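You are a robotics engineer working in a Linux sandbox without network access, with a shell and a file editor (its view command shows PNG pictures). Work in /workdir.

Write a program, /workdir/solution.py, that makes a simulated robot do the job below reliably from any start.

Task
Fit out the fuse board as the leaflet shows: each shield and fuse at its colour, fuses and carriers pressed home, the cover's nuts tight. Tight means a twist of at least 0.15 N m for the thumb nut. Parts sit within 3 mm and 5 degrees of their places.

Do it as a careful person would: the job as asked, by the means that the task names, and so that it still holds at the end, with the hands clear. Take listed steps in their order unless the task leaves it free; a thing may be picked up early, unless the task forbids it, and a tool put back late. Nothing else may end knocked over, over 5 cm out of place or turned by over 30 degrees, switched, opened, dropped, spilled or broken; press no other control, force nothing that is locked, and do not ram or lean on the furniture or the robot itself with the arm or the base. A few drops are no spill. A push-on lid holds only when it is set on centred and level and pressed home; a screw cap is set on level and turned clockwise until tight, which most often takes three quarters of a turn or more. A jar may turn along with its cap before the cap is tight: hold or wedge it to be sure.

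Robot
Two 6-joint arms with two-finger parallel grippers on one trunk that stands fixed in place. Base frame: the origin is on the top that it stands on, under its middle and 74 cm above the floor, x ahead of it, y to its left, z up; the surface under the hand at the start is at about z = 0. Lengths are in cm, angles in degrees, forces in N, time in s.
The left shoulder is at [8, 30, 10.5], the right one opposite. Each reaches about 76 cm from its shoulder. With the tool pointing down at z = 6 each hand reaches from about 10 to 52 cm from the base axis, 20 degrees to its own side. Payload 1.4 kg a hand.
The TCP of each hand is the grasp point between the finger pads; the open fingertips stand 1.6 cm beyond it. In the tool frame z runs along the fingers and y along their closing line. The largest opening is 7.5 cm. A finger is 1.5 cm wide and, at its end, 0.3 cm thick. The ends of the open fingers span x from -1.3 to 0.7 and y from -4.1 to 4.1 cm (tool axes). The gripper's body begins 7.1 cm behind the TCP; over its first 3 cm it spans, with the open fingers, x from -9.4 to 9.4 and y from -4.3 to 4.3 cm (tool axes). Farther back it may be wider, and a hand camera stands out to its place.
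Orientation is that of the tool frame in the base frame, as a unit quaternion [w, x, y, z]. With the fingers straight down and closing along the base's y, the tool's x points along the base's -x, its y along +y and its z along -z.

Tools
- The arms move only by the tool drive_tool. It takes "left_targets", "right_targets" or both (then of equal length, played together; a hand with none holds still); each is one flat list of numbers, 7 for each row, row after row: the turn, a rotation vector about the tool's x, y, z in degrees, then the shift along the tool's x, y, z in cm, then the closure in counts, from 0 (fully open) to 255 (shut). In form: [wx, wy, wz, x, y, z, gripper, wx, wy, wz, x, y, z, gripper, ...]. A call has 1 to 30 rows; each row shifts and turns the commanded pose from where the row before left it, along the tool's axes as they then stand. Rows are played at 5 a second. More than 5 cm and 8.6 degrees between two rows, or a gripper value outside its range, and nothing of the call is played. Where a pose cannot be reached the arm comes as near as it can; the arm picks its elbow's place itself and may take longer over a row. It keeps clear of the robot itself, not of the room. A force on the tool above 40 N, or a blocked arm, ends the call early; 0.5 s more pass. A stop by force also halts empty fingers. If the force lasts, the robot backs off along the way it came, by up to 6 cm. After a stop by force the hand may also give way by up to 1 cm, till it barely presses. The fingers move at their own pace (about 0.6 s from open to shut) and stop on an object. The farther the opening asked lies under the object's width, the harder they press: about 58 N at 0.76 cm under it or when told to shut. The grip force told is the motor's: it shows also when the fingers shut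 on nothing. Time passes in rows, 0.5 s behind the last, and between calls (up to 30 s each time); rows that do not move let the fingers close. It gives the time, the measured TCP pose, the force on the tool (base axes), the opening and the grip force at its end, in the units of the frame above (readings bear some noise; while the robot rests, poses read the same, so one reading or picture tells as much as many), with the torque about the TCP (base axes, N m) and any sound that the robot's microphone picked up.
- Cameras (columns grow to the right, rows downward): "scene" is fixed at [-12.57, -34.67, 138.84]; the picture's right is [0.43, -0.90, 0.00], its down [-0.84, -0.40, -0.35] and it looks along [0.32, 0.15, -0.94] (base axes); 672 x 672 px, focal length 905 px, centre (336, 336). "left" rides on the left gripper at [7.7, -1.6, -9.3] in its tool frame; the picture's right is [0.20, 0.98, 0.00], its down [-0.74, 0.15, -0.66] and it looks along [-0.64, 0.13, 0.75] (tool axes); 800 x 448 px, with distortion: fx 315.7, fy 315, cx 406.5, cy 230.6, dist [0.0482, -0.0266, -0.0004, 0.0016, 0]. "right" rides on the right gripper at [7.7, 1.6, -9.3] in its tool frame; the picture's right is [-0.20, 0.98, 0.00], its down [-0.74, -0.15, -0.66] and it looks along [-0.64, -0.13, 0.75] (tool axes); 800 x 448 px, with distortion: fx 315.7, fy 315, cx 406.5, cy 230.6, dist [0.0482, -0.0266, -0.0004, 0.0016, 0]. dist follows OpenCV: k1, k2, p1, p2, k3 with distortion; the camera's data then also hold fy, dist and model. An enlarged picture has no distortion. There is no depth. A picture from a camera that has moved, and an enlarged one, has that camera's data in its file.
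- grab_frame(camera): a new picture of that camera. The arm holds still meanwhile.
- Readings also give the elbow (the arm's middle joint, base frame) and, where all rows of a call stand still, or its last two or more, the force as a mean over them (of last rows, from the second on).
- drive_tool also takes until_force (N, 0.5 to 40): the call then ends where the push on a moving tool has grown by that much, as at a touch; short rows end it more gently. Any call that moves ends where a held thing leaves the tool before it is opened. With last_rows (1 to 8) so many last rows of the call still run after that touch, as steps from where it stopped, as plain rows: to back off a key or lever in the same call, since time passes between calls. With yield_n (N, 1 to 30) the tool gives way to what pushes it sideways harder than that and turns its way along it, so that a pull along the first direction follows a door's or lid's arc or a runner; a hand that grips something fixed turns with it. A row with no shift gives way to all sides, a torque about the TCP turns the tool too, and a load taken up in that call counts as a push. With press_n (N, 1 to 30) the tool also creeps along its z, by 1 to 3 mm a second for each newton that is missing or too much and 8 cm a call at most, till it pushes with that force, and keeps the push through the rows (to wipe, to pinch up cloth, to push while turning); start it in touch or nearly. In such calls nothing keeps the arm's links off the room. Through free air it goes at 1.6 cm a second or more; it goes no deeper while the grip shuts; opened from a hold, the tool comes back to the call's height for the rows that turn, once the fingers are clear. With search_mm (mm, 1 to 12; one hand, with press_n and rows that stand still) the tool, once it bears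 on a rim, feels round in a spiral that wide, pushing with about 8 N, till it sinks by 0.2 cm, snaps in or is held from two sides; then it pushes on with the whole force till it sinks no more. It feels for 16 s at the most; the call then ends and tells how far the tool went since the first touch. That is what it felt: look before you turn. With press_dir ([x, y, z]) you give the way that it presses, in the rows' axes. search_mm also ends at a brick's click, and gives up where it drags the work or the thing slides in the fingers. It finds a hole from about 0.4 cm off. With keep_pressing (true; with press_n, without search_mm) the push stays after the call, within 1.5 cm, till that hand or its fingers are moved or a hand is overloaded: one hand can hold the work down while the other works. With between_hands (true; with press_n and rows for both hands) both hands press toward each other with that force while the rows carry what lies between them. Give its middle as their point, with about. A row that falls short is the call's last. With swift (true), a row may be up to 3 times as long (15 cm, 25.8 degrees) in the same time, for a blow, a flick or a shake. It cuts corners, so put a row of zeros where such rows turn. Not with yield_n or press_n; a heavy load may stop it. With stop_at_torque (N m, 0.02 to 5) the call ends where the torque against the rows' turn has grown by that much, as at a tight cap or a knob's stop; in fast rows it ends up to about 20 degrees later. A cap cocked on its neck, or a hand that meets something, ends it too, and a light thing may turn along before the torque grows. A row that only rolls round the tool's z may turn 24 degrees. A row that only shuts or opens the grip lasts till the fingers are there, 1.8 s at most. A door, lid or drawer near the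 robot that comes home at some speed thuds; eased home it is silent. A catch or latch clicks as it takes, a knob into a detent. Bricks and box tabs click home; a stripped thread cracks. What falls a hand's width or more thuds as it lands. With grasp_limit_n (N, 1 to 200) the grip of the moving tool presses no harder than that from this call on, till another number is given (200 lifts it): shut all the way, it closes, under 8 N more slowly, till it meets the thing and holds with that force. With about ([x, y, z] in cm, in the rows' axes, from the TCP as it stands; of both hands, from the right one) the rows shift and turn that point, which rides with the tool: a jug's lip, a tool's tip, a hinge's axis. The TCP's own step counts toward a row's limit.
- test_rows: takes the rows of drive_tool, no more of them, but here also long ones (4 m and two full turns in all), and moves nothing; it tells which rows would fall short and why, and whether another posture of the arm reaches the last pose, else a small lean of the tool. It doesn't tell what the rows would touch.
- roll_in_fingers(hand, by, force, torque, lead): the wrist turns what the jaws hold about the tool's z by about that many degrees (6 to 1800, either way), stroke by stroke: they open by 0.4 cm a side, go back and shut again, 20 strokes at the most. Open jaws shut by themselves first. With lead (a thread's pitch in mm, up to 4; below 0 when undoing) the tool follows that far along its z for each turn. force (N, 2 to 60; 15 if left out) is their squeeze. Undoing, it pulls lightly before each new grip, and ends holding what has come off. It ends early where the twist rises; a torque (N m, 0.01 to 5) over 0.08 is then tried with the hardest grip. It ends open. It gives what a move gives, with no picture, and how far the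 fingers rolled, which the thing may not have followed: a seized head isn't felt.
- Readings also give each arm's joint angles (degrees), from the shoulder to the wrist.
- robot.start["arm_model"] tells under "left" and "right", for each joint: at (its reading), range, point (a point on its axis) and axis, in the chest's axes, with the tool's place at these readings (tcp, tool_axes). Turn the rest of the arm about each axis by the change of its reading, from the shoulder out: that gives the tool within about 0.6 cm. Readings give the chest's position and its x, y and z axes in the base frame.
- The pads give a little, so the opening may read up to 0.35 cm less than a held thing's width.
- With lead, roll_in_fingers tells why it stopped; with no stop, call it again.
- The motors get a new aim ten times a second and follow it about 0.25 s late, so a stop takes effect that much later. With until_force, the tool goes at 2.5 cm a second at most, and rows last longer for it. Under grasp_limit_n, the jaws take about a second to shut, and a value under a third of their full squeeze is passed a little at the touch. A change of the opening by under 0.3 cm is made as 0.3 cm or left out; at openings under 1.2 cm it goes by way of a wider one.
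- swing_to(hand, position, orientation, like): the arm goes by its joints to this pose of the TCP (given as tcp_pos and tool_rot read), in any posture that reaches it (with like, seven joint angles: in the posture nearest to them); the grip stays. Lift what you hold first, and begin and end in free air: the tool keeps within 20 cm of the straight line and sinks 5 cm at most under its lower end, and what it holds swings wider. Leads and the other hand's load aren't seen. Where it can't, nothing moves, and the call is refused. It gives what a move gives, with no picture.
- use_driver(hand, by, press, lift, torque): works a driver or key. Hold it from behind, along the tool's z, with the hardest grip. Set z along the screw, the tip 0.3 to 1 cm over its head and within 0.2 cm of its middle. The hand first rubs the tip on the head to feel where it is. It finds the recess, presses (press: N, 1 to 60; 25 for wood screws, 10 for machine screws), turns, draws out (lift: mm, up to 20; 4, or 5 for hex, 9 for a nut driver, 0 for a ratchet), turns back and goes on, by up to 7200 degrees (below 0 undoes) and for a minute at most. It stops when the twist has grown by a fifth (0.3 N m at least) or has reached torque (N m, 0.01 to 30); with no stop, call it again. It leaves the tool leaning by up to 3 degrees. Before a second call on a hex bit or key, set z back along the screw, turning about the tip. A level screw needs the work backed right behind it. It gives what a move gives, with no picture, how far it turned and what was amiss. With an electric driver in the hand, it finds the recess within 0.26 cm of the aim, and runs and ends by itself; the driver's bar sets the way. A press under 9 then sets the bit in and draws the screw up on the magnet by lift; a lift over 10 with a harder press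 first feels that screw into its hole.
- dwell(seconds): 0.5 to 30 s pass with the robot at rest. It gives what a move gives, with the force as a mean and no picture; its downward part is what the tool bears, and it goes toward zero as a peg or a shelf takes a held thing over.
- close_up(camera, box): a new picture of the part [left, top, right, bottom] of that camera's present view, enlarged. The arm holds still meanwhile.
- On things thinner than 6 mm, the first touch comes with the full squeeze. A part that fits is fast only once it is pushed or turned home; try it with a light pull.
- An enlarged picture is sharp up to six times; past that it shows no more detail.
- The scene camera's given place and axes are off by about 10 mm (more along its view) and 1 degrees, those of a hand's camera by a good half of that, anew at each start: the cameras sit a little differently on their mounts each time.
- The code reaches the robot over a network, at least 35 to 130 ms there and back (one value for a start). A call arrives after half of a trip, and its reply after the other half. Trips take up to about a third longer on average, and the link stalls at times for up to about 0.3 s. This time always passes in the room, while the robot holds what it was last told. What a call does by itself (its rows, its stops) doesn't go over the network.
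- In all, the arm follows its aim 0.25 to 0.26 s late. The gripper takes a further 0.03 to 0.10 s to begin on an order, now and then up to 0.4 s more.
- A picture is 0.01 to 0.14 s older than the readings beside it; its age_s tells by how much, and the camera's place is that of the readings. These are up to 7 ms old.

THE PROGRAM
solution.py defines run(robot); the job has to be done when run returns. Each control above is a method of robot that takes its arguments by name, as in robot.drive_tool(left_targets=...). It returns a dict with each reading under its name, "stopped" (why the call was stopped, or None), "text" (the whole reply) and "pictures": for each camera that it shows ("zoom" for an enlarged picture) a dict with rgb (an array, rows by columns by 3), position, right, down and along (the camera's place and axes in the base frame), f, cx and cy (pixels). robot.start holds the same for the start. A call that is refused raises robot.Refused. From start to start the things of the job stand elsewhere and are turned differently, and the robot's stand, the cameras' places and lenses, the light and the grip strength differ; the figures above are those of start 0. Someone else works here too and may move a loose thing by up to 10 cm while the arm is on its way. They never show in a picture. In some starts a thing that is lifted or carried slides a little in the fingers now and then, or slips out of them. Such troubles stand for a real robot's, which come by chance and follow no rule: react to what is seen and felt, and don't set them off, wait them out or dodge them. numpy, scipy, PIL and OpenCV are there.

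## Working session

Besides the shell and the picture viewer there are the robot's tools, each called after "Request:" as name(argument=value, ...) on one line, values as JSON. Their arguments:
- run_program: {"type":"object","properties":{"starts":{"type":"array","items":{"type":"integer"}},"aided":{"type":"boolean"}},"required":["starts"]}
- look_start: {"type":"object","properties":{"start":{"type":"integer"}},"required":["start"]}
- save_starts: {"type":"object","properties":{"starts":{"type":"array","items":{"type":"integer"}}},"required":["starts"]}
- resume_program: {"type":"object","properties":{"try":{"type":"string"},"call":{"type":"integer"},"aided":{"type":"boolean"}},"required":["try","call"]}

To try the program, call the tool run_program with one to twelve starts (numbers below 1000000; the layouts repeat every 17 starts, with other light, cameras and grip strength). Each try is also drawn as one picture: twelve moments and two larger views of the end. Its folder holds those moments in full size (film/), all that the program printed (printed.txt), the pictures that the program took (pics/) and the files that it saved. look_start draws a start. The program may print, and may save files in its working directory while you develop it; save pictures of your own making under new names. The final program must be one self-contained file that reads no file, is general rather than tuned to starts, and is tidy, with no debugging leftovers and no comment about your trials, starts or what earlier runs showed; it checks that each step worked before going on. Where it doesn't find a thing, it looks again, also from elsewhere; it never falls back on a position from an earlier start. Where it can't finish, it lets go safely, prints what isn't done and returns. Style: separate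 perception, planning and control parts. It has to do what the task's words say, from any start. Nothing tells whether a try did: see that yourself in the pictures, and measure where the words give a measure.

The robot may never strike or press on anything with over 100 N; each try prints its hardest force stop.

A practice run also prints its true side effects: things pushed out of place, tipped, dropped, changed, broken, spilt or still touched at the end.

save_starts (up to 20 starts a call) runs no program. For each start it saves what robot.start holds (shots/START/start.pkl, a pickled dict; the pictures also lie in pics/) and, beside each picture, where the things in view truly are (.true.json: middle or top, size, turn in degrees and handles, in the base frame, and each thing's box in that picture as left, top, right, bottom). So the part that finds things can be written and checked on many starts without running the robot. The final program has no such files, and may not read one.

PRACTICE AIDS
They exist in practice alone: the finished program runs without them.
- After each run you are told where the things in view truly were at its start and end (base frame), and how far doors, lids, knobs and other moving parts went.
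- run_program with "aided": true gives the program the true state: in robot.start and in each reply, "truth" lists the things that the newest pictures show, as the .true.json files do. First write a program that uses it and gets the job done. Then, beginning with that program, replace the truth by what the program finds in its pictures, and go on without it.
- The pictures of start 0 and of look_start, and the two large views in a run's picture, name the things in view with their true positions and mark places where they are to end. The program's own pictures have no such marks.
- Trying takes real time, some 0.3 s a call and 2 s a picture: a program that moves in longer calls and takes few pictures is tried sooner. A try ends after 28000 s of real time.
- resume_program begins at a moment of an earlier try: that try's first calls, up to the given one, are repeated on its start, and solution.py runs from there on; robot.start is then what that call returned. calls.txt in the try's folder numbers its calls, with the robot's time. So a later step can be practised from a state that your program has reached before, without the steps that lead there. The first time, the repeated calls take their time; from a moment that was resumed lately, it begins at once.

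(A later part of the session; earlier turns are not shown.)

```bash
cd /workdir && cat src/50_control.py src/38_scout.py
```

```text
# ======================================================================================
# Control
# ======================================================================================

class Arm:
    """Moves one arm in true coordinates, making up for its joints' errors, friction and softness."""

    def __init__(self, robot, side, calibration):
        self.robot, self.side, self.calibration = robot, side, calibration
        self.kin = Kinematics(robot.start, side)
        self.lag = {way: np.array([0.2, 0.45, 0.5, 0.45, 0.25, 0.35]) for way in (-1, 1)}
        self.heading = np.zeros(6)
        self.closure, self.held, self.hold, self.width, self.droop, self.tries = 0, None, None, 0.0, None, 0
        self.read(robot.start)
        self.nominal_mount = inverse(self.kin.pose(self.joints)) @ camera_pose(robot.start["pictures"][side])
        self.mount, self.body = self.nominal_mount, body_points(self.nominal_mount[:3, 3])
        self.aim, self.push, self.in_step = self.joints, np.zeros(6), False

    def read(self, reply):
        """Takes the joint angles from a reply, sharpened by the pose that it tells."""
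        joints = np.array(reply[self.side + "_joint angles"])[JOINTS]
        pose, jacobian = self.kin.jacobian(joints)
        told = Rotation.from_quat(np.roll(reply[self.side + "_tool_rot"], -1)).as_matrix()
        error = np.r_[reply[self.side + "_tcp_pos"] - pose[:3, 3], turn_of(told @ pose[:3, :3].T)]
        weighted = jacobian.T / np.repeat([0.008, 0.04], 3) ** 2
        self.joints = joints + np.linalg.solve(weighted @ jacobian + np.eye(6) / 0.03 ** 2, weighted @ error)
        self.opening = reply[self.side + "_grip_width"]
        self.force = np.array(reply.get(self.side + "_mean force", reply[self.side + "_ft_force"]))
        self.twist = reply[self.side + "_wrist_torque"][2]

    def bend(self, joints, heading):
        return self.calibration.bend(self.side, self.kin, joints, heading)

    @property
    def posture(self):
        return self.joints + self.bend(self.joints, self.heading)

    @property
    def tool(self):
        return self.kin.pose(self.posture)

    @property
    def parked(self):
        return np.abs(self.posture - PARKED).max() < 10

    def rows(self, aims, pace, angle=8.0):
        """drive_tool's rows through some joint aims, at most pace cm and angle degrees apart."""
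        rows = []
        for first, second in zip([self.aim + self.push] + aims, aims):
            for count in itertools.count(1 + int(np.abs(second - first).max() / angle)):
                poses = [self.kin.pose(joints) for joints in np.linspace(first, second, count + 1)]
                steps = [step_between(*pair) for pair in zip(poses, poses[1:])]
                if all(norm(step[:3]) <= pace and norm(step[3:]) <= angle for step in steps):
                    break
            rows += [[*step[3:].tolist(), *step[:3].tolist(), self.closure] for step in steps]
        return rows

    def targets(self, rows):
        return {self.side + "_targets": [value for row in rows for value in row]}

    def may_go(self, path):
        """Whether the robot's guard against meeting itself would let the arm come down through some postures."""
        aims = [tucked(self.aim), tucked(path[0])] + [posture - self.bend(posture, np.zeros(6)) for posture in path]
        try:
            return "fall short" not in self.robot.test_rows(**self.targets(self.rows(aims, 25, 50)))["text"]
        except self.robot.Refused:
            return False

    def drive(self, aims, pace=3.5, rest=1, **options):
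        """Plays joint aims and then rests for some rows."""
        rows = self.rows(aims, pace) + [[0] * 6 + [self.closure]] * rest
        for first in range(0, len(rows), 30):
            try:
                reply = self.robot.drive_tool(**self.targets(rows[first:first + 30]), **options)
            except self.robot.Refused as refusal:
                self.in_step = False
                raise Setback("the %s arm was refused: %s" % (self.side, refusal)) from None
            self.read(reply)
            if reply["stopped"] or "out of reach" in reply["text"]:
                self.aim, self.push, self.in_step = self.joints, np.zeros(6), False
                raise Setback("the %s arm stopped: %s" % (self.side, reply["stopped"] or "out of reach"))

    def get_in_step(self):
        """Gives the arm an absolute aim where it stands, so that its aim is known again."""
        pose = self.kin.pose(self.joints)
        orientation = np.roll(Rotation.from_matrix(pose[:3, :3]).as_quat(), 1)
        try:
            reply = self.robot.swing_to(hand=self.side, position=pose[:3, 3].tolist(), orientation=orientation.tolist(),
                                        like=np.insert(self.joints, 2, 0).tolist())
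        except self.robot.Refused:
            return
        self.aim, self.push, self.in_step = self.joints, np.zeros(6), not reply["stopped"]
        self.read(reply)

    def manages(self, move, *arguments):
        """Makes a move that the robot may well stop. Tells whether it ran to its end."""
        try:
            move(*arguments)
            return True
        except Setback:
            self.get_in_step()
            return False

    def follow(self, path, pace=3.5, rest=1, **options):
        """Goes through true postures. Each joint that has to move is led by as much as it trails."""
        aims, aim, last, heading = [], self.aim, self.posture, self.heading
        for posture in path:
            moving = np.abs(posture - last) > 0.035
            heading = np.where(moving, np.sign(posture - last), heading)
            lead = np.where(heading > 0, self.lag[1], -self.lag[-1])
            aim = np.where(moving, posture - self.bend(posture, heading) + lead, aim)
            aim = np.clip(aim, self.kin.limits[:, 0] + 0.3, self.kin.limits[:, 1] - 0.3)
            last = np.where(moving, posture, last)
            aims.append(aim)
        self.heading = heading
        self.drive(aims, pace, rest, **options)
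        self.aim, self.push = aim, np.zeros(6)
        if np.abs(aim - self.joints).max() > 6:
            self.aim, self.in_step = self.joints, False
            raise Setback("the %s arm didn't get where it was sent" % self.side)

    def line(self, pose, spacing):
        start, posture, path = self.tool, self.posture, []
        step = step_between(start, pose)
        count = max(1, math.ceil(max(norm(step[:3]) / spacing, norm(step[3:]) / 6)))
        for share in np.arange(1, count + 1) / count:
            posture = self.kin.solve(stepped(start, step * share), posture)
            if posture is None or np.abs(posture - np.clip(posture, *self.kin.limits.T)).max() > 3:
                raise Setback("the %s arm can't reach along a line" % self.side)
            path.append(posture)
        return path

    def glide(self, pose, pace=1.0, rest=1):
        """Goes straight to a pose, pace cm in a row."""
        self.follow(self.line(pose, pace), max(3 * pace, 1.5), rest)

    def learn_lag(self, before):
        """Notes how far the joints that were last led in free air came to rest behind their aims."""
        for joint in np.flatnonzero(np.abs(self.aim - before) > 1e-6):
            way = int(self.heading[joint])
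            trail = np.clip(way * (self.aim[joint] - self.joints[joint]), 0, 1.3)
            self.lag[way][joint] += 0.7 * (trail - self.lag[way][joint])

    def settle(self, pose, tolerance=0.05, tries=3):
        """Creeps onto a nearby pose in free air."""
        for _ in range(tries):
            if close(self.tool, pose, tolerance, 15 * tolerance):
                return
            before = self.aim
            self.glide(pose)
            self.learn_lag(before)

    def rise(self, height):
        """Goes straight up by a height, or by as much of it as the arm reaches."""
        for share in (1, 0.6, 0.3):
            pose = raised(self.tool, height * share)
            if self.kin.margin(self.kin.solve(pose, self.posture)) > 0.5:
                return self.glide(pose, 0.7)

    def lower(self, pose, stride=0.35, give=0.38):
        """Sinks straight to a pose, unless something holds the tool up. Tells how far above the pose it stays."""
        height = self.tool[2, 3] - pose[2, 3]
        for level in np.linspace(height, 0, 2 + int(abs(height) / stride))[1:]:
            self.glide(raised(pose, level), 0.4)
            before, height = height, self.tool[2, 3] - pose[2, 3]
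            if height - level > give and before - height < 0.4 * stride:
                break
        return height

    def press(self, force, steps=5):
        """Leans on what the tool touches with a force (base axes), by bending the joints' springs."""
        jacobian = self.kin.jacobian(self.joints)[1][:3]
        push = np.degrees(jacobian.T @ force / 100) / STIFFNESS
        self.drive([self.aim + self.push + (push - self.push) * (k + 1) / steps for k in range(steps)], 3.5, 2)
        self.push = push

    def push_down(self, force):
        """Presses down till about that force is felt, however far the thing gives, and lets up again."""
        asked = force
        for _ in range(3):
            if not self.manages(self.press, -Z * asked) or self.force[2] > force - 2.5:
                break
            asked += min(force - self.force[2], 9)
        self.manages(self.press, -Z * (2 + asked - force) * self.push.any())

    def open_to(self, width):
        self.closure = float(np.clip(255 * (1 - width / WIDEST), 0, 255))
        self.drive([], rest=2)

    def shut(self, squeeze):
        """Shuts the fingers. The joints' springs are eased, or the first touch would set the arm sliding."""
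        self.closure, eased = 255, self.joints + (self.lag[1] - self.lag[-1]) / 2
        self.drive([eased], rest=2, grasp_limit_n=squeeze)
        self.aim, self.push = eased, np.zeros(6)

    def blocks(self):
        tool = self.tool
        return [solid.at(tool) for solid in hand_solids(round(self.opening, 2))]

    def load(self):
        return [solid.at(self.tool @ self.hold) for solid in self.held.kind.solids] if self.held else []

    def points(self):
        """Points on the hand and on what it holds, in the tool frame."""
        load = [carry(self.hold, skin(self.held.kind))] if self.held else []
        return np.vstack([self.body, finger_points(round(self.opening, 1))] + load)

    def look(self, zoom=1.0, at=None):
        """A view from the hand's camera, enlarged round a point."""
        lens = self.robot.start["pictures"][self.side]
        size, centre = np.array(lens["rgb"].shape[1::-1]), np.array([lens["cx"], lens["cy"]])
        if at is not None:
            ray = carry(inverse(self.tool @ self.mount), at)
            centre = centre + lens["f"] * ray[:2] / max(ray[2], 1)
        half = size / 2 / zoom
        centre = np.clip(centre, half, size - half)
        picture = self.robot.close_up(camera=self.side, box=np.r_[centre - half, centre + half].tolist())["pictures"]["zoom"]
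        view = View(picture["rgb"], picture["f"], (picture["cx"], picture["cy"]), camera_pose(picture))
        self.update(view)
        return view

    def update(self, *views):
        """Puts views that were taken at the present posture where the calibration now has them."""
        for view in views:
            view.pose, view.blocks = self.tool @ self.mount, self.blocks()

    def learn(self, views, seen, height=None):
        learnt = self.calibration.learn(self.side, self.kin, self.joints, self.heading, seen, height)
        self.update(*views)
        return learnt


IN_HAND = spread_of(0.4, 0.4, 0.4, 6, 6, 6)
LEVEL = spread_of(0.4, 0.4, 0.4, 0.02, 0.02, 5)
SQUARE = spread_of(0.4, 0.4, 0.4, 0.02, 0.02, 0.02)


def zoom_for(arm, place, size):
    """The enlargement at which something size cm across fills most of the hand camera's picture."""
    return float(np.clip(1.1 * norm(place - (arm.tool @ arm.mount)[:3, 3]) / size, 1, 4.5))


class Scout:
    """Takes the pictures, and keeps the world and the calibration in line with them."""

    def __init__(self, robot, world, arms):
        self.robot, self.world, self.arms = robot, world, arms
        self.scene_pose = camera_pose(robot.start["pictures"]["scene"])

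    def overview(self):
        """A sharp picture from the scene camera."""
        whole = self.robot.grab_frame(camera="scene")["pictures"]["scene"]
        part = whole["rgb"].shape[0] // 3
        view = stitch(whole, [[self.robot.close_up(camera="scene", box=[x, y, x + part, y + part])["pictures"]["zoom"]
                               for x in range(0, 3 * part, part)] for y in range(0, 3 * part, part)])
        view.pose = self.scene_pose
        view.blocks = MAST + [body for arm in self.arms
                              for body in arm.kin.stand() + arm.kin.links(arm.posture) + arm.blocks()]
        return view

    def align(self, views, seen):
        """Corrects the scene camera's pose by the board, which its views show at seen."""
        board = self.world.board
        found = fit(views, BOARD.shape, board, camera_doubt(self.scene_pose, board, 1.5), 0.3, start=seen)
        self.scene_pose = board @ inverse(found.pose) @ self.scene_pose
        for view in views:
            view.pose = self.scene_pose

    def fingers(self, arm):
        """Measures how the hand's camera sits, by the fingers at three openings."""
        shots = []
        for width, zoom in ((WIDEST, 1.0), (4.5, 1.6), (2.0, 2.5)):
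            arm.open_to(width)
            shots.append((arm.look(zoom, carry(arm.tool, -Z)), round(arm.opening, 2)))
        mount, score = find_mount(shots, arm.nominal_mount)
        if score > 0.6:
            arm.mount = mount
        return score > 0.6

    @staticmethod
    def learn(arm, views, found, height=None):
        """Lets the calibration learn from a fit, and gives the fit's pose as it then stands."""
        relative = inverse(views[0].pose) @ found.pose
        arm.learn(views, found, height)
        return views[0].pose @ relative

    def board(self, arm, spot=None, doubt=1.0, enough=0.5, blocks=()):
        """The board's pose as the arm sees it from where it is, the sharpest round a spot on the board."""
        guess = self.world.board
        views = [arm.look(zoom_for(arm, guess[:3, 3], 26), guess[:3, 3])]
        if spot is not None:
            place = carry(guess, spot)
            views.append(arm.look(zoom_for(arm, place, 9), place))
        found = find_board(views, guess, doubt, self.world.fitted_bodies() + arm.load() + list(blocks))
        if found.score < enough:
            raise Setback("the board doesn't show where it should")
        return self.learn(arm, views, found)

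    def thing(self, arm, thing, radius):
        """Measures a loose thing that lies within radius of its known place. Tells whether it is there."""
        kind, search, bearer = thing.kind, SEARCHES[thing.kind.family], self.world.bearer(thing)
        if bearer:
            self.thing(arm, bearer, radius)
        view = arm.look(zoom_for(arm, thing.place, 2 * (kind.half.max() + radius)), thing.place)
        fuse = kind.family == "fuse"
        blocks = self.world.shapes(thing) if fuse and slope(thing.pose) > kind.flat else self.world.fixtures()
        poses = [stepped(thing.pose, (0, 0, 0, 0, 0, yaw)) for yaw in ((0,) if kind is NUT else (0, -6, 6))]
        found = spot_kind(view, kind, poses, radius, blocks, 3, min(search.grain, 0.12))
        if found.score < 0.8:
            spread = ANY_SLOPE if fuse else ROUGHLY_FLAT
            others = [vetted(view, kind, fit([view], kind.shape, thing.pose, spread, reach, blocks)) for reach in (0.15, 0.4)]
            others += [identify(view, kind, found.pose[:3, 3], thing.place[2] - kind.height, blocks)] if fuse else []
            found = best_of([found] + others)
        if found.score < search.enough + 0.04:
            return False
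        flat = slope(straightened(kind, found.pose)) < kind.flat
        if flat and fuse:
            found = fit([view], kind.shape, upright(found.pose[:3, 3], bearing(found.pose[:3, 1]) - 90), LEVEL, 0.1, blocks)
        elif flat and abs(found.pose[2, 3] - kind.height) < 0.9:
            found = found._replace(pose=self.learn(arm, [view], found, kind.height))
        thing.take(self.world.grounded(kind, found, view, kind.depth_doubt + 0.3 * fuse))
        return True

    def surroundings(self, arm, place, radius):
        """Looks for loose things within radius of a place."""
        self.world.observe(arm.look(zoom_for(arm, place, 1.6 * radius), place), place, radius)

    def board_top(self, arm):
        """Looks for loose things that lie on the board."""
        self.board(arm)
        for place in carry(self.world.board, [(x, 0, BOARD_TOP) for x in (-5, 5)]):
            view = arm.look(zoom_for(arm, place, 15), place)
            for level in (BOARD_TOP, 6.6, 8.8):
                self.world.observe(view, place, 8, level)

    def everything(self, arm):
        """Looks for loose things in all that the hand's camera shows, quarter by quarter."""
        for across, down in itertools.product((-0.6, 0.6), (-0.35, 0.35)):
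            view = arm.look(1.7, carry(arm.tool @ arm.mount, np.array([across, down, 1]) * 20))
            self.world.observe(view, view.eye, 40)

    def held(self, arm):
        """Measures how the thing in the hand sits, also where it has slid. Tells whether it is still held."""
        kind, tool, hold = arm.held.kind, arm.tool, squared(arm.held.kind, arm.hold)
        if arm.opening < 0.55 * arm.width:
            return False
        guess, ends = tool @ hold, kind.family == "fuse"
        if ends and not by_the_ends(hold):    # the fingers hide it
            return True
        view = arm.look(zoom_for(arm, guess[:3, 3], 2 * kind.half.max() + 1.5), guess[:3, 3])
        spread = SQUARE if ends or kind is NUT else IN_HAND
        found = max((fit([view], kind.shape, pose, spread, reach) for pose in (guess, tool @ arm.hold)[:1 if ends else 2]
                     for reach in (0.12, 0.3)), key=lambda each: each.score)
        for angles, margin in (([0], 0.08), ((-16, -8, 8, 16), 0.1), ((-45, -35, -25, 25, 35, 45), 0.2))[:1 if ends else 3]:
            if found.score < 0.78:
                poses = [tool @ frame(hold[:3, 3], turn(Y * angle) @ hold[:3, :3]) for angle in angles]
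                other = locate([view], kind.shape, poses, 1.6, spread, (), len(poses), 0.08, tool[:3, 1])
                found = other if other.score > max(found.score, 0.5) + margin else found
        if found.score > 0.5:
            across = unit(np.cross(guess[:3, 3] - view.eye, tool[:3, 1]))
            if arm.droop is None or abs(across @ (found.pose[:3, 3] - guess[:3, 3])) < 0.2:
                arm.droop = np.clip(found.pose[2, 3] - guess[2, 3], -kind.depth_doubt, kind.depth_doubt)
            arm.hold = inverse(tool) @ found.pose
            self.deepen(arm, arm.droop)
        return True

    @staticmethod
    def deepen(arm, drop):
        """Takes the held thing to hang lower than it seemed, on the same line of sight."""
        pose = arm.tool @ arm.hold
        sight = pose[:3, 3] - (arm.tool @ arm.mount)[:3, 3]
        arm.hold = inverse(arm.tool) @ shifted(pose, sight * drop / max(-sight[2], 3))

    def seated(self, arm, thing, home):
        """How a thing that was let go at its home is shifted and turned from there; None if it doesn't show."""
        kind = thing.kind
        try:
            board = self.board(arm, home[:3, 3], blocks=[solid.at(self.world.board @ home) for solid in kind.solids])
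        except Setback:
            return None
        home = board @ (upright(home[:3, 3], 0) if kind.family == "fuse" else home)
        view = arm.look(zoom_for(arm, home[:3, 3], 2 * kind.half.max() + 2.5), home[:3, 3])
        sight = np.abs(carry(inverse(home), view.eye)[:2])
        turns = (8, 0.02, 4) if kind.family == "fuse" else (2, 2, 2)
        spread = spread_of(*np.where(sight == sight.max(), 0.005, 0.3), 0.3, *turns)
        blocks = self.world.fixtures() if kind.family in ("shield", "carrier") else []
        poses = [raised(home, height) for height in (0, 0.35, 0.7)]
        if kind.family == "fuse":
            poses += [stepped(home, (0, 0, 0.35, tilt, 0, 0)) for tilt in (-12, 12)]
        found = max((fit([view], kind.shape, pose, spread, 0.15, blocks) for pose in poses), key=lambda each: each.score)
        if found.score < 0.5:
            return None
        thing.take(found)
        return step_between(home, found.pose)
```

```bash
cd /workdir && cat src/22_things.py src/36_world.py
```

```text
COLOURS = ("white", "blue", "red", "green")
TINTS = {"white": (1, 1, 1), "blue": (-0.5, -0.3, 0.8), "red": (0.8, -0.45, -0.4), "green": (-0.6, 0.7, -0.3),
         "cream": (0.6, 0.55, -0.3), "brass": (0.5, 0.1, -0.85), "wood": (0.5, 0.0, -0.85), "dark": (-1, -1, -1)}

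# The board's frame: the origin on the table under the middle of the slots, x from white to green.
SLOT_PITCH = 3.4
BOARD_TOP = 4.2
PEDESTAL_TOP = 5.9
STUD_X = 8.3
PILLAR_TOP = 8.63
STUD_TOP = 10.14
CLIP_FLOOR = 6.12
CARRIER_LEVEL = 6.8
COVER_LEVEL = 8.3
NUT_LEVEL = 9.82
THREAD = 0.48    # how far a nut is screwed down from where its thread takes

SHIELD_HALF = np.array([1.45, 2.65, 0.5])
CARRIER_HALF = np.array([1.36, 2.3, 1.59])
COVER_HALF = np.array([9.6, 3.47, 2.6])
COVER_PLATE = 0.85
NUT_HALF = np.array([1.05, 1.05, 0.7])
REST_HALF = np.array([7.5, 2.8, 1.15])
CRADLES = [(x, 0, 0.75) for x in (-5.4, -1.8, 1.8, 5.4)]
CRADLE_FLOOR = 1.265
FUSE_SIZES = {"white": (0.3175, 1.15), "blue": (0.52, 1.3), "red": (0.635, 1.45), "green": (0.835, 1.75)}


def slot_x(slot):
    return (slot - 1.5) * SLOT_PITCH


def mouth(kind):
    """How far above its seat a fuse lies on its clips before it is pressed in."""
    return 0.35 + 0.6 * kind.half[0]


def board_shape():
    shape = Shape()
    for slot, step in enumerate([(1, 1, 1), (-0.1, 0.35, 0.93), (1, 0, 0), (-0.2, 0.95, 0.2)]):
        x = slot_x(slot)
        shape.patch((x - 1.3, -5.52), (x + 1.3, -4.71), BOARD_TOP + 0.02, (12, 4), step)
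        shape.box((x - 1, -1.9, BOARD_TOP - 1), (x + 1, 1.9, PEDESTAL_TOP), (5, 8, 0), ANY, 0.2, False, weight=0.3)
    shape.box((-12.11, -7.5, 0.1), (16.93, 7.5, 1.14), (40, 24, 2), (0.3, -0.2, -0.9), 0.15)
    shape.box((-10.18, -5.76, 1.14), (14.96, 5.76, BOARD_TOP), (40, 20, 4), (-1, -0.9, -0.6), 0.46)
    shape.box((10.9, -3, BOARD_TOP), (13.9, 3, 5.11), (8, 16, 2), (1, 1, 0.8), 0.12)
    shape.box((11.8, -1.79, 5.11), (12.97, -0.44, 6.14), (4, 4, 2), (0, -1, -0.8), 0.15)
    for x in (-STUD_X, STUD_X):
        shape.rod((x, 0, BOARD_TOP), (x, 0, PILLAR_TOP), 0.56, 10, ANY)
        shape.rim((x, 0, PILLAR_TOP), Z, 0.56, 16, ANY, 0.05)
        shape.rod((x, 0, PILLAR_TOP), (x, 0, STUD_TOP - 0.1), 0.25, 6, ANY)
    return shape


def shield_shape(colour):
    shape, step = Shape(), TINTS[colour]
    (width, length, height), inner_width, inner_length, radius = SHIELD_HALF, 1.07, 1.97, 0.08
    shape.box(-SHIELD_HALF, SHIELD_HALF, (12, 20, 4), step, radius, solid=False)
    for sign in (-1, 1):
        xs, ys = sorted((sign * inner_width, sign * width)), sorted((sign * inner_length, sign * length))
        shape.solids.append(Solid.box((xs[0], -length, -height), (xs[1], length, height)))
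        shape.solids.append(Solid.box((-width, ys[0], -height), (width, ys[1], height)))
        x, y = sign * (inner_width + radius), sign * (inner_length + radius)
        for up in (-1, 1):
            z = up * (height - radius)
            shape.edge((x, -inner_length, z), (x, inner_length, z), Z * up, -X * sign, 14, step, radius)
            shape.edge((-inner_width, y, z), (inner_width, y, z), Z * up, -Y * sign, 8, step, radius)
    return shape


def fuse_shape(colour):
    shape, step = Shape(), TINTS[colour]
    radius, length = FUSE_SIZES[colour]
    body = length - 0.5
    shape.rod(-Y * body, Y * body, radius - 0.02, 14, step)
    for way in (-Y, Y):
        shape.rod(way * body, way * length, radius, 3, ANY, 0.5)
        shape.rim(way * length, way, radius, 24, ANY, 0.05, weight=0.5)
        shape.band(way * body, way, radius, 28, step)
    return shape


def carrier_shape():
    shape = Shape()
    shape.box(-CARRIER_HALF, CARRIER_HALF, (12, 20, 14), TINTS["cream"], 0.08)
    return shape


def cover_shape():
    """The cover is clear; its dark frames, its handle and its holes show."""
    shape, step = Shape(), (-0.3, -0.68, -0.68)
    length, width, height = COVER_HALF
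    shape.box((-length, -width, 0.71), (length, width, COVER_PLATE), (30, 12, 0), step, 0.03, False, False)
    shape.patch((-9.02, -2.89), (9.02, 2.89), COVER_PLATE, (30, 10), step, -1)
    shape.box((-2.465, -0.565, COVER_PLATE), (2.465, 0.565, height), (14, 4, 4), step, 0.15)
    for sign in (-1, 1):
        for x, y, z, side in ((length, width, 0.71, -Z), (9.5, 3.35, -1.96, Z), (9.5, 3.35, -height, -Z)):
            shape.edge((-x, sign * y, z), (x, sign * y, z), Y * sign, side, 24, step, style=PAINT)
            shape.edge((sign * x, -y, z), (sign * x, y, z), X * sign, side, 10, step, style=PAINT)
        shape.rim(np.array([sign * STUD_X, 0, 0.8]), Z, 0.34, 12, TINTS["dark"], style=PAINT, weight=0.5)
    return shape


def nut_shape(glaring=False):
    shape, step = Shape(), TINTS["brass"]
    knurls, top, underside = 1.16, Z * NUT_HALF[2], -Z * 0.25
    shape.rod(underside, top, knurls, 6, step, 0.5)
    shape.rim(underside, -Z, knurls, 36, step, 0.02, weight=0.5)
    shape.rim(top, Z, knurls, 36, TINTS["white"] if glaring else step, 0.02, weight=0.5)
    shape.rim(top, Z, knurls, 36, TINTS["white"] if glaring else ANY, style=PAINT, weight=0.5)
    shape.rim(top, Z, 0.3, 24, ANY, style=PAINT)
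    return shape


def rest_shape():
    shape = Shape()
    length, width, height = REST_HALF
    shape.box(-REST_HALF, (length, width, 1.0 - height), (30, 12, 2), TINTS["wood"], 0.15)
    return shape


def cradle(radius, length):
    """The side plates and end tabs between which a fuse lies in the rest, in the fuse's frame."""
    parts = [((-radius - 0.17, length - 0.5, -radius), (radius + 0.17, length - 0.05, 0.22)),
             ((-0.25, length - 0.05, -radius), (0.25, length + 0.45, 0.05))]
    return [Solid.box(*part).at(upright((0, 0, 0), yaw)) for part in parts for yaw in (0, 180)]


def leaflet_shape():
    """The leaflet stands like a tent; its printed face looks along -y."""
    shape = Shape()
    half, foot, top = 21.0, 9.65, np.array([0, 3.6, 26.5])
    low, rise = np.array([0, -foot, 0]), unit(top + Y * foot)
    facing = np.cross(X, rise)
    shape.edge(low - X * half, low + X * half, facing, -rise, 60, (1, 1, 0.7), style=PAINT)
    for side in (-X, X):
        shape.edge(low + side * half, low + side * half + rise * 16, facing, side, 20, (1, 1, 0.7), style=PAINT)
    shape.solids.append(Solid([corner + side * half for corner in (low, top, Y * foot) for side in (-X, X)]))
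    return shape


class Kind:
    """One sort of thing: its shape, its colour, and how high its middle is when it lies on the table."""

    def __init__(self, family, colour, shape, half, count=1):
        self.family, self.colour, self.shape, self.half, self.count = family, colour, shape, np.array(half), count
        self.looks = [shape] + ([nut_shape(glaring=True)] if family == "nut" else [])
        self.name = "%s %s" % (colour, family) if family in ("shield", "fuse") else family
        self.height = 0.0 if family in ("board", "leaflet") else self.half[2]
        self.depth_doubt = 0.7 if family in ("fuse", "nut") else 0    # the height of small things can't be told so well
        self.flat = 10 if self.depth_doubt else math.degrees(0.38 / self.half.max())    # the slope that passes for level
        self.solids = shape.solids if family in ("board", "leaflet", "shield") else [Solid.box(-self.half, self.half)]
        if family == "cover":
            self.solids = [Solid.box(-self.half, (*self.half[:2], COVER_PLATE))] + shape.solids


BOARD = Kind("board", "brown", board_shape(), (14.5, 7.5, 5))
LEAFLET = Kind("leaflet", "white", leaflet_shape(), (21, 9.65, 13))
REST = Kind("rest", "wood", rest_shape(), REST_HALF)
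SHIELDS = [Kind("shield", colour, shield_shape(colour), SHIELD_HALF) for colour in COLOURS]
FUSES = [Kind("fuse", colour, fuse_shape(colour), np.array(FUSE_SIZES[colour])[[0, 1, 0]]) for colour in COLOURS]
CARRIER = Kind("carrier", "cream", carrier_shape(), CARRIER_HALF, 4)
COVER = Kind("cover", "dark", cover_shape(), COVER_HALF)
NUT = Kind("nut", "brass", nut_shape(), NUT_HALF, 2)
LOOSE = [REST, COVER, CARRIER, *SHIELDS, NUT, *FUSES]


# A finger in the tool frame, from its tip back: z, x of its front edge, x of its back edge, thickness.
FINGER = np.array([(1.62, 0.71, -0.65, 0.3), (-1.19, 0.7, -2.85, 0.77), (-4.5, 0.76, -5.4, 2.13),
                   (-7.1, 0.76, -7.4, 2.13)])
FINGERTIP = FINGER[0, 0]
WIDEST = 7.5


@lru_cache(64)
def finger_shape(opening):
    shape, step = Shape(), TINTS["dark"]
    for sign in (-1, 1):
        def at(x, thickness, z):
            return np.array([x, sign * (opening / 2 + thickness), z])

        inward = -Y * sign
        shape.edge(at(0.71, 0, 1.4), at(0.65, 0, -1), inward, X, 12, step)
        shape.edge(at(0.45, 0, 1.6), at(-0.8, 0, 1.43), inward, Z, 8, step)
        shape.edge(at(-0.8, 0, 1.38), at(-5.03, 0.17, -4), inward, unit((-1, 0, 0.6)), 30, step)
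        shape.edge(at(0.7, 0.32, 1.4), at(0.72, 0.77, -1.19), unit((0, sign, 0.2)), X, 16, step)
        shape.edge(at(0.72, 0.77, -1.19), at(0.76, 2.13, -4.5), unit((0, sign, 0.4)), X, 16, step)
    return shape


@lru_cache(64)
def hand_solids(opening):
    """The fingers and the gripper's body in the tool frame, for what they hide from a camera."""
    solids = [Solid.box((-9.4, -4.3, -22), (1.0, 4.3, -7.1))]
    for sign, pair in itertools.product((-1, 1), zip(FINGER, FINGER[1:])):
        solids.append(Solid([(x, sign * (opening / 2 + out), z) for z, front, back, thickness in pair
                             for x in (front, back) for out in (0, thickness)]))
    return solids


@lru_cache(64)
def finger_points(opening):
    """Points on the fingers' surface, close together near the tips."""
    points = []
    for z in (FINGERTIP, 1.2, 0.7, 0.1, -0.5, -1.2, -2, -3, -4, -5, -6):
        front, back, thickness = (np.interp(-z, -FINGER[:, 0], FINGER[:, k]) for k in (1, 2, 3))
        points += [(x, sign * (opening / 2 + out), z) for x in np.linspace(back, front, 3 + int((front - back) / 0.9))
                   for out in (0, thickness) for sign in (-1, 1)]
    return np.array(points)


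def grid(*ranges):
    return np.array(list(itertools.product(*ranges)), float)


def body_points(camera):
    """Points on the gripper's body and on the camera that rides at the given place."""
    body = grid(np.linspace(-9.4, 0.8, 7), np.linspace(-4.3, 4.3, 6), (-7.1, -10))
    wrist = grid((-8.4, -4.4, -0.4), (-4, 0, 4), (-14, -18, -22, -26))
    lens = grid((-1.7, 0, 1.7), (-1.7, 0, 1.7), (-2, 0, 2)) + camera
    return np.vstack([body, wrist, lens, np.linspace((0, 0, -12), camera, 6)])


def straightened(kind, pose):
    """A pose with the turn that the thing's symmetry leaves free chosen so that its z points up."""
    place, rotation = pose[:3, 3], pose[:3, :3]
    if kind.family == "fuse":
        across = unit(np.cross(rotation[:, 1], Z))
        return frame(place, np.column_stack([across, rotation[:, 1], np.cross(across, rotation[:, 1])]))
    if kind.family == "shield" and rotation[2, 2] < 0:
        return stepped(pose, (0, 0, 0, 0, 180, 0))
    return pose


def slope(pose):
    return math.degrees(math.acos(np.clip(pose[2, 2], -1, 1)))


class Thing:
    """A loose thing. Its score tells how well its place is borne out; at 0 it has to be found again."""

    def __init__(self, kind, found):
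        self.kind, self.home, self.held = kind, None, False
        self.pose, self.score = straightened(kind, found.pose), found.score

    def take(self, found):
        """Takes a new pose; of those that look the same, the one that is turned least from the last."""
        pose = straightened(self.kind, found.pose)
        yaw = bearing(self.pose[:3, 0] @ pose[:3, :3])
        yaw = yaw if self.kind is NUT else 180 * round(yaw / 180)
        self.pose, self.score = stepped(pose, (0, 0, 0, 0, 0, yaw)), found.score

    @property
    def place(self):
        return self.pose[:3, 3]

    @property
    def on_table(self):
        return slope(self.pose) < self.kind.flat and self.place[2] < self.kind.height + 0.3

    @property
    def tilt(self):
        return turn(Z * -bearing(self.pose[:3, 0])) @ self.pose[:3, :3]

    def bodies(self):
        return [solid.at(self.pose) for solid in self.kind.solids]

    def moved_to(self, pose):
        return Thing(self.kind, Fit(pose, None, 1.0))


class World:
    """What is known about the board, the leaflet and the loose things."""

    def __init__(self, calibration):
        self.calibration, self.leaflet, self.things = calibration, None, []
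        self.filled = {}

    @property
    def board(self):
        return self.calibration.board

    def loose(self, kind=None):
        return [thing for thing in self.things if thing.home is None and not thing.held and kind in (None, thing.kind)]

    def fitted(self):
        return [thing for thing in self.things if thing.home is not None]

    def fit_in(self, thing, seat, home):
        thing.home, thing.score, self.filled[seat.name] = home, 1.0, thing

    def missing(self, kind):
        return kind.count - sum(thing.kind is kind and thing.score > 0 for thing in self.things)

    def fitted_bodies(self, board=None):
        board = self.board if board is None else board
        return [solid.at(board @ thing.home) for thing in self.fitted() for solid in thing.kind.solids]

    def fixtures(self):
        """The bodies that stay where they are."""
        bodies = BOARD.shape.bodies(self.board) + self.fitted_bodies()
        return bodies + (LEAFLET.shape.bodies(self.leaflet) if self.leaflet is not None else [])

    def known(self, kind=None):
        return [thing for thing in self.loose(kind) if thing.score > 0]

    def burden(self, thing):
        """A fuse that lies on top of a thing, or None."""
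        for other in self.known():
            if other.kind.family == "fuse" and thing.kind.family != "fuse" and other.place[2] > thing.place[2]:
                if (np.abs(carry(inverse(thing.pose), other.place)[:2]) < thing.kind.half[:2] + 0.2).all():
                    return other
        return None

    def bearer(self, thing):
        """The loose thing that a fuse lies on or leans on, or None."""
        others = [other for other in self.known() if other.kind.family != "fuse" and thing.kind.family == "fuse"]
        return next((other for other in others if not thing.on_table
                     and clearance(thing.place[None], other.bodies()) < thing.kind.height + 1), None)

    def shapes(self, but=None):
        """The bodies of the fixtures and of the larger loose things."""
        return self.fixtures() + [body for thing in self.known() if thing is not but and thing.kind.family != "fuse"
                                  for body in thing.kind.shape.bodies(thing.pose)]

    def grounded(self, kind, found, view, doubt):
        """A fit that is moved along its line of sight to where something bears it, if its height may be that far off."""
        pose = straightened(kind, found.pose)
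        if slope(pose) < kind.flat:
            pose = upright(pose[:3, 3], bearing(pose[:3, 0]))
        height, pixel = kind.half @ np.abs(pose[2, :3]), view.pixels(pose[:3, 3])
        options = [frame(view.ground(pixel, height), pose[:3, :3])]
        if kind.family == "fuse" and slope(pose) < kind.flat:
            bodies, axis = self.shapes(), np.outer(np.linspace(-1, 1, 9), Y * kind.half[1])
            for body in bodies:
                on_top = frame(view.ground(pixel, body.corners[:, 2].max() + height), pose[:3, :3])
                options += [on_top] * bool(clearance(carry(on_top, axis - Z * height), [body]) < 0.3)
            cradled = frame(view.ground(pixel, CRADLE_FLOOR + height), pose[:3, :3])
            if any(norm((place - cradled[:3, 3])[:2]) < 0.5 for rest in self.known(REST) for place in carry(rest.pose, CRADLES)):
                options = [cradled]
            options = [each for each in options if clearance(carry(each, axis), bodies) > 0] or options
        nearest = min(options, key=lambda each: abs(each[2, 3] - pose[2, 3] - 0.25 * kind.depth_doubt))
        return found._replace(pose=nearest if abs(nearest[2, 3] - pose[2, 3]) < doubt else pose)

    def observe(self, view, around=None, radius=None, level=0):
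        """Finds the loose things at about a level in a view, or within radius of a place, and updates their poses."""
        plan, blocks, taken = Plan(view, level + PLAN_HEIGHT, around, radius), self.fixtures(), {}
        for kind in LOOSE[bool(level):]:
            if self.loose(kind) or self.missing(kind):
                same = taken.setdefault(kind.colour, [])
                alike = [body for colour in ALIKE.get(kind.colour, ()) for body in taken.get(colour, [])]
                expected = [thing.place for thing in self.known(kind) if plan.should_show(thing, blocks)]
                fits = detect(plan, kind, blocks, same + alike, expected)
                self.merge(kind, [self.grounded(kind, found, view, 0.4 + 0.035 * view.eye[2]) for found in fits], plan, blocks)
                same += [Solid.box(-kind.half - 0.2, kind.half + 0.2).at(found.pose) for found in fits]

    def merge(self, kind, fits, plan, blocks):
        known = self.loose(kind)
        while known and fits:
            thing, index = min(itertools.product(known, range(len(fits))),
                               key=lambda pair: norm(pair[0].place - fits[pair[1]].pose[:3, 3]))
            if norm(thing.place - fits[index].pose[:3, 3]) > 4.5:
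                break
            found = fits.pop(index)
            if found.score > thing.score - 0.15:
                thing.take(found)
            known.remove(thing)
        for thing in known:
            if plan.should_show(thing, blocks):
                thing.score = min(thing.score, 0.2)
        for found in fits:
            weakest = min(known, key=lambda thing: thing.score, default=None)
            if sum(thing.kind is kind for thing in self.things) < kind.count:
                self.things.append(Thing(kind, found))
            elif weakest is not None and (weakest.score < found.score - 0.1 or kind.count == 1 and found.score > 0.85):
                weakest.take(found)
                known.remove(weakest)
```

```bash
cd /workdir && cat dev/harness.py; cat dev/e_full.py; cat lg.sh; ls runs | tail -30
```

```text
import sol, os, pickle, time, sys
from sol import *
np.set_printoptions(precision=2,suppress=True,linewidth=220)
S=dict(n=0,calls=0,truth=None,robot=None,last=None,pics=True)
LOG=open('log.txt','a')
def log(*a): print('[%d]'%S['calls'],*a,file=LOG,flush=True)
class Spy:
    def __init__(s,r): s.r=r; s.start=r.start; s.Refused=r.Refused
    def __getattr__(s,n):
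        f=getattr(s.r,n)
        def g(**k):
            o=f(**k); S['calls']+=1; S['last']=o
            if o.get('truth') is not None: S['truth']=o['truth']
            if o.get('sound') or o.get('stopped'): log('   ..',n,'sound:',o.get('sound'),'stopped:',o.get('stopped'),o.get('left_ft_force'),o.get('right_ft_force'))
            elif any(w in o['text'] for w in('click','thud','crack','sound')): log('   ..',n,[l for l in o['text'].split('\n') if any(w in l for w in('click','thud','crack','sound'))])
            return o
        return g
FITS=[]
_fit=sol.fit
def fit_(views,shape,*a,**k):
    f=_fit(views,shape,*a,**k); FITS.append((views,shape,f,k.get('blocks',a[3] if len(a)>3 else ()),[v.pose for v in views])); return f
sol.fit=fit_
def snap(tag,view,items=()):
    if not S['pics']: return
    os.makedirs('dbg',exist_ok=True); im=view.smooth.clip(0,255).astype(np.uint8)[...,::-1].copy()
    for shape,pose,blocks in items:
        for u in view.pixels(carry(pose,view.contour(shape,pose,blocks).points)): cv2.circle(im,tuple(u.round().astype(int).tolist()),1,(255,0,255),-1)
    cv2.putText(im,'%d %s'%(S['calls'],tag),(5,22),0,.7,(0,255,255),2); S['n']+=1
    cv2.imwrite('dbg/%04d_%02d_%s.jpg'%(S['calls'],S['n']%100,tag.split()[0]),im,[1,85])
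def wrap_scout(name):
    f=getattr(Scout,name)
    def g(self,arm,*a,**k):
        FITS.clear()
        try: return f(self,arm,*a,**k)
        finally:
            if FITS:
                views,shape,b,blocks,poses=max([x for x in FITS if name=='board' or x[1] is not BOARD.shape] or FITS,key=lambda x:x[2].score)
                for v,p in zip(views,poses):
                    keep=v.pose; v.pose=p; snap('%s %.2f'%(name,b.score),v,[(shape,b.pose,blocks)]); v.pose=keep
                extra=''
                with open('fits.pkl','ab') as fh: pickle.dump((name,S['calls'],arm.side,next((k.name for k in LOOSE+[BOARD] if k.shape is shape),None),[(cv2.imencode('.png',v.raw)[1],v.focal,v.centre+.5,p,v.blocks) for v,p in zip(views,poses)],b,blocks,arm.tool,arm.opening),fh)
                if name=='board': extra='off %s'%step_between(self.world.board,views[0].pose@inverse(poses[0])@b.pose)+' B %s'%self.world.calibration.state[36:]
                if name=='held': extra='grip %s w %.2f'%(np.r_[inverse(arm.hold)[:3,3],turn_of(DOWN.T@inverse(arm.hold)[:3,:3])],arm.opening)
                log('  ',name,arm.side[0],'%.2f'%b.score,b.pose[:3,3],'slope %.1f'%slope(b.pose),'yaw %.1f'%bearing(b.pose[:3,0]),extra)
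    setattr(Scout,name,g)
for n in('board','thing','held','seated'): wrap_scout(n)
def true(name,near=None):
    tt=[t for t in S['truth'] or [] if t['name']==name]
    if near is not None and tt: tt=[min(tt,key=lambda t:norm(np.array(t['centre'])-near))]
    return [(t['centre'],t.get('yaw',t.get('turn')),t.get('tilt'),t.get('foot_top_z')) for t in tt]
NAME=lambda k:{'shield':k.colour+' fuse shield','fuse':k.colour+' cartridge fuse','carrier':'fuse carrier','cover':'fuse cover','nut':'thumb nut','rest':'fuse rest'}[k.family]
def checkpoint(job,tag):
    keep=job.robot
    for o in (job,job.scout,*job.arms): o.robot=None
    pickle.dump((job,S['calls'],keep.start,[LOOSE.index(t.kind) for t in job.world.things]),open('cp_%s.pkl'%tag,'wb'))
    for o in (job,job.scout,*job.arms): o.robot=keep
    log('checkpoint',tag)
def restore(path,robot):
    job,S['calls'],start,kinds=pickle.load(open(path,'rb')); r=Spy(robot); r.start=start
    for o in (job,job.scout,*job.arms): o.robot=r
    for t,k in zip(job.world.things,kinds): t.kind=LOOSE[k]
    return job

sol.ATTEMPTS=6
sol.print=lambda *a: log('!!',*a)
_obs=World.observe
def obs(self,view,*a,**k):
    before={t:(t.place.copy(),t.score) for t in self.things}; t0=time.time(); _obs(self,view,*a,**k)
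    ch=['%s %s %.2f'%(t.kind.name,t.place.round(1).tolist(),t.score) for t in self.loose() if t not in before or norm(before[t][0]-t.place)>1 or abs(before[t][1]-t.score)>.3]
    snap('observe',view,[(t.kind.shape,t.pose,()) for t in self.known()]); log('   observe %.1fs'%(time.time()-t0),'; '.join(ch))
World.observe=obs
_choose=Planner.choose
def choose(self,*a):
    t,m=_choose(self,*a); log('   choose',t.kind.name,t.place,m.arm.side,'cost %.1f'%m.cost,'open %.1f'%m.opening,'skew',m.grip.skew,'lean %.0f'%(180-slope(t.pose@m.grip.pose)),'direct' if m.goal is not None else 'relay'); return t,m
Planner.choose=choose

_vi=View.__init__
def vi(self,rgb,*a,**k): _vi(self,rgb,*a,**k); self.raw=rgb
View.__init__=vi

def wrap_arm(name):
    f=getattr(Arm,name)
    def g(self,*a,**k):
        o=f(self,*a,**k); log('   %s'%name,'' if o is None else '%.2f'%o,'z %.2f'%self.tool[2,3],'F',self.force,'w',self.opening); return o
    setattr(Arm,name,g)
for n in('lower','press','shut'): wrap_arm(n)
_seated=Scout.seated
def seated(self,arm,thing,home):
    o=_seated(self,arm,thing,home); log('>> seated',thing.kind.name,o,true(NAME(thing.kind),carry(self.world.board,home[:3,3]))); return o
Scout.seated=seated
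_tighten=Job.tighten
def tighten(self,arm,*a):
    t0=arm.twist; TW.clear(); o=_tighten(self,arm,*a); log('   tighten',t0,'->',TW,o); return o
Job.tighten=tighten

TW=[]
_glide=Arm.glide
def glide(self,*a,**k):
    try: return _glide(self,*a,**k)
    finally: TW.append(self.twist if self.closure==255 else '|'); del TW[:-80]
Arm.glide=glide
_screw=Job.screw_down
def screw(self,arm,place):
    TW.clear()
    try: return _screw(self,arm,place)
    finally: pass
Job.screw_down=screw
_tg=Job.tighten
def tg(self,arm,*a):
    log('   strokes',[t for t in TW if t!='|']); return _tg(self,arm,*a)
Job.tighten=tg
from harness import *
_fill=Job.fill
def fill(self,seat):
    log('==',seat.name,'t %.0f'%S['last'].get('clock',0)); _fill(self,seat); checkpoint(self,seat.name.replace(' ',''))
Job.fill=fill
_survey=Job.survey
def survey(self):
    _survey(self); log('   known',[(t.kind.name,t.place.round(1).tolist(),round(t.score,2)) for t in self.world.things]); checkpoint(self,'survey')
Job.survey=survey
def run(robot):
    t0=time.time(); sol.run(Spy(robot)); log('real %.0f'%(time.time()-t0))
    L=open('log.txt').read().split('\n'); import builtins
    builtins.print(len([l for l in L if 'Trying again' in l]),'setbacks;',[l for l in L if '!!' in l][-1])
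#!/bin/bash
# lg.sh run from to [width]
awk -v a=$2 -v b=$3 -F'[][]' '$2>=a && $2<=b' /workdir/runs/$1/log.txt | grep -v "board [lr]" | sed 's/  */ /g; s/\[ /[/g' | cut -c1-${4:-170} | head -${5:-45}
038_start38
038_start39
038_start42
038_start43
039_start39
040_start44
040_start48
040_start51
040_start56
041_start44
041_start48
041_start51
041_start56
042_start51
042_start56
043_start60
043_start62
044_start71
044_start74
044_start82
044_start83
045_start74
046_start69
046_start74
046_start76
046_start83
047_start69
048_start69
049_start76
050_start82
```

```bash
cd /workdir && ./lg.sh 046_start74 500 600 200 90
```

```text
[501] seated r 0.82 [32.13 -11.95 6.73] slope 4.6 yaw -88.2 
[501] >> seated red fuse [-0. -0.08 0.01 -4.49 0. 2.74] [([32.5, -11.7, 6.8], 90.0, 2, [6.1, 7.4])]
[508] press z 8.77 F [-0.37 -0.51 20.06] w 0.0
[509] press z 8.58 F [-0.15 0.04 25.89] w 0.0
[510] press z 8.95 F [0.89 1.24 5.7 ] w 0.0
[515] seated r 0.83 [32.19 -12.01 6.78] slope 4.0 yaw -88.5 
[515] >> seated red fuse [0. -0.07 0.03 -4.04 0. 2.43] [([32.5, -11.7, 6.8], 90.0, 0, [6.2, 7.4])]
[515] checkpoint redfuse
[515] == green fuse t 0
[515] choose green fuse [30.31 9.63 1.39] left cost 0.5 open 3.3 skew 0 lean 0 relay
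[521] observe 0.2s 
[522] thing l 0.94 [26.27 14.87 1.13] slope 0.8 yaw 89.0 
[523] thing l 0.94 [26.27 14.87 1.13] slope 0.8 yaw 89.0 
[525] thing l 0.95 [26.34 14.79 1.12] slope 0.6 yaw 89.0 
[526] thing l 0.95 [26.34 14.79 1.12] slope 0.6 yaw 89.0 
[526] !! Trying again: the left arm can't reach along a line
[527] choose green fuse [30.71 9.32 1.91] left cost 0.5 open 3.3 skew 0 lean 1 relay
[530] observe 0.2s 
[531] thing l 0.87 [26.24 15.02 1.05] slope 0.0 yaw 88.7 
[532] thing l 0.90 [30.39 9.58 1.1 ] slope 20.5 yaw 82.2 
[532] choose green fuse [30.27 9.54 1.39] left cost 0.8 open 3.3 skew 0 lean 0 relay
[535] observe 0.4s 
[536] thing l 0.94 [26.28 14.75 1.11] slope 0.6 yaw 88.9 
[537] thing l 0.94 [26.28 14.75 1.11] slope 0.6 yaw 88.9 
[539] thing l 0.93 [26.35 14.69 1.09] slope 0.4 yaw 88.8 
[540] thing l 0.93 [26.35 14.69 1.09] slope 0.4 yaw 88.8 
[540] !! Trying again: the green fuse has gone
[542] observe 0.3s 
[543] observe 0.0s 
[544] observe 1.9s green fuse [30.3, 9.5, 1.4] 0.84
[545] observe 0.0s 
[545] choose green fuse [30.31 9.46 1.39] left cost 0.9 open 3.3 skew 0 lean 0 relay
[548] observe 0.4s 
[549] thing l 0.92 [26.26 14.83 1.09] slope 0.9 yaw 89.0 
[550] thing l 0.92 [26.26 14.83 1.09] slope 0.9 yaw 89.0 
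[552] thing l 0.93 [26.35 14.66 1.13] slope 0.3 yaw 88.9 
[553] thing l 0.93 [26.35 14.66 1.13] slope 0.3 yaw 88.9 
[553] !! Trying again: the left arm can't reach along a line
[554] choose green fuse [30.74 9.19 1.91] left cost 0.5 open 3.3 skew 0 lean 1 relay
[557] observe 0.2s 
[558] thing l 0.87 [26.29 14.88 1.12] slope 0.1 yaw 88.8 
[559] thing l 0.90 [30.45 9.51 1.12] slope 20.3 yaw 82.2 
[559] choose green fuse [30.34 9.48 1.39] left cost 0.7 open 3.3 skew 0 lean 0 relay
[562] observe 0.3s 
[563] thing l 0.93 [26.31 14.74 1.09] slope 0.6 yaw 89.0 
[564] thing l 0.93 [26.31 14.74 1.09] slope 0.6 yaw 89.0 
[566] thing l 0.93 [26.38 14.67 1.13] slope 0.3 yaw 88.9 
[567] thing l 0.93 [26.38 14.67 1.13] slope 0.3 yaw 88.9 
[567] !! Trying again: the left arm can't reach along a line
[568] choose green fuse [30.77 9.17 1.91] left cost 0.5 open 3.3 skew 0 lean 1 relay
[571] observe 0.2s 
[572] thing l 0.87 [26.29 14.84 1.2 ] slope 0.3 yaw 88.7 
[573] thing l 0.91 [30.49 9.5 1.13] slope 20.1 yaw 82.1 
[573] choose green fuse [30.38 9.47 1.39] left cost 0.5 open 3.3 skew 0 lean 0 relay
[576] observe 0.3s 
[577] thing l 0.93 [26.32 14.71 1.14] slope 0.5 yaw 88.9 
[578] thing l 0.93 [26.32 14.71 1.14] slope 0.5 yaw 88.9 
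[580] thing l 0.95 [26.4 14.66 1.12] slope 0.3 yaw 88.9 
[581] thing l 0.95 [26.4 14.66 1.12] slope 0.3 yaw 88.9 
[581] !! Trying again: the left arm can't reach along a line
[582] choose green fuse [30.79 9.15 1.91] left cost 0.5 open 3.3 skew 0 lean 0 relay
[585] observe 0.2s 
[586] thing l 0.87 [26.27 14.74 1.22] slope 0.2 yaw 88.7 
[587] thing l 0.90 [30.49 9.45 1.1 ] slope 20.1 yaw 82.0 
[587] choose green fuse [30.37 9.42 1.39] left cost 0.5 open 3.3 skew 0 lean 0 relay
[590] observe 0.4s 
[591] thing l 0.93 [26.37 14.69 1.09] slope 0.4 yaw 88.9 
[592] thing l 0.93 [26.37 14.69 1.09] slope 0.4 yaw 88.9 
[594] thing l 0.95 [26.39 14.61 1.15] slope 0.2 yaw 89.0 
[595] thing l 0.95 [26.39 14.61 1.15] slope 0.2 yaw 89.0 
[595] !! Trying again: the left arm can't reach along a line
[595] !! Stopped: the green fuse couldn't be fitted
[597] !! Not done: green fuse, white carrier, blue carrier, red carrier, green carrier, cover, left nut, right nut
[597] real 541
```

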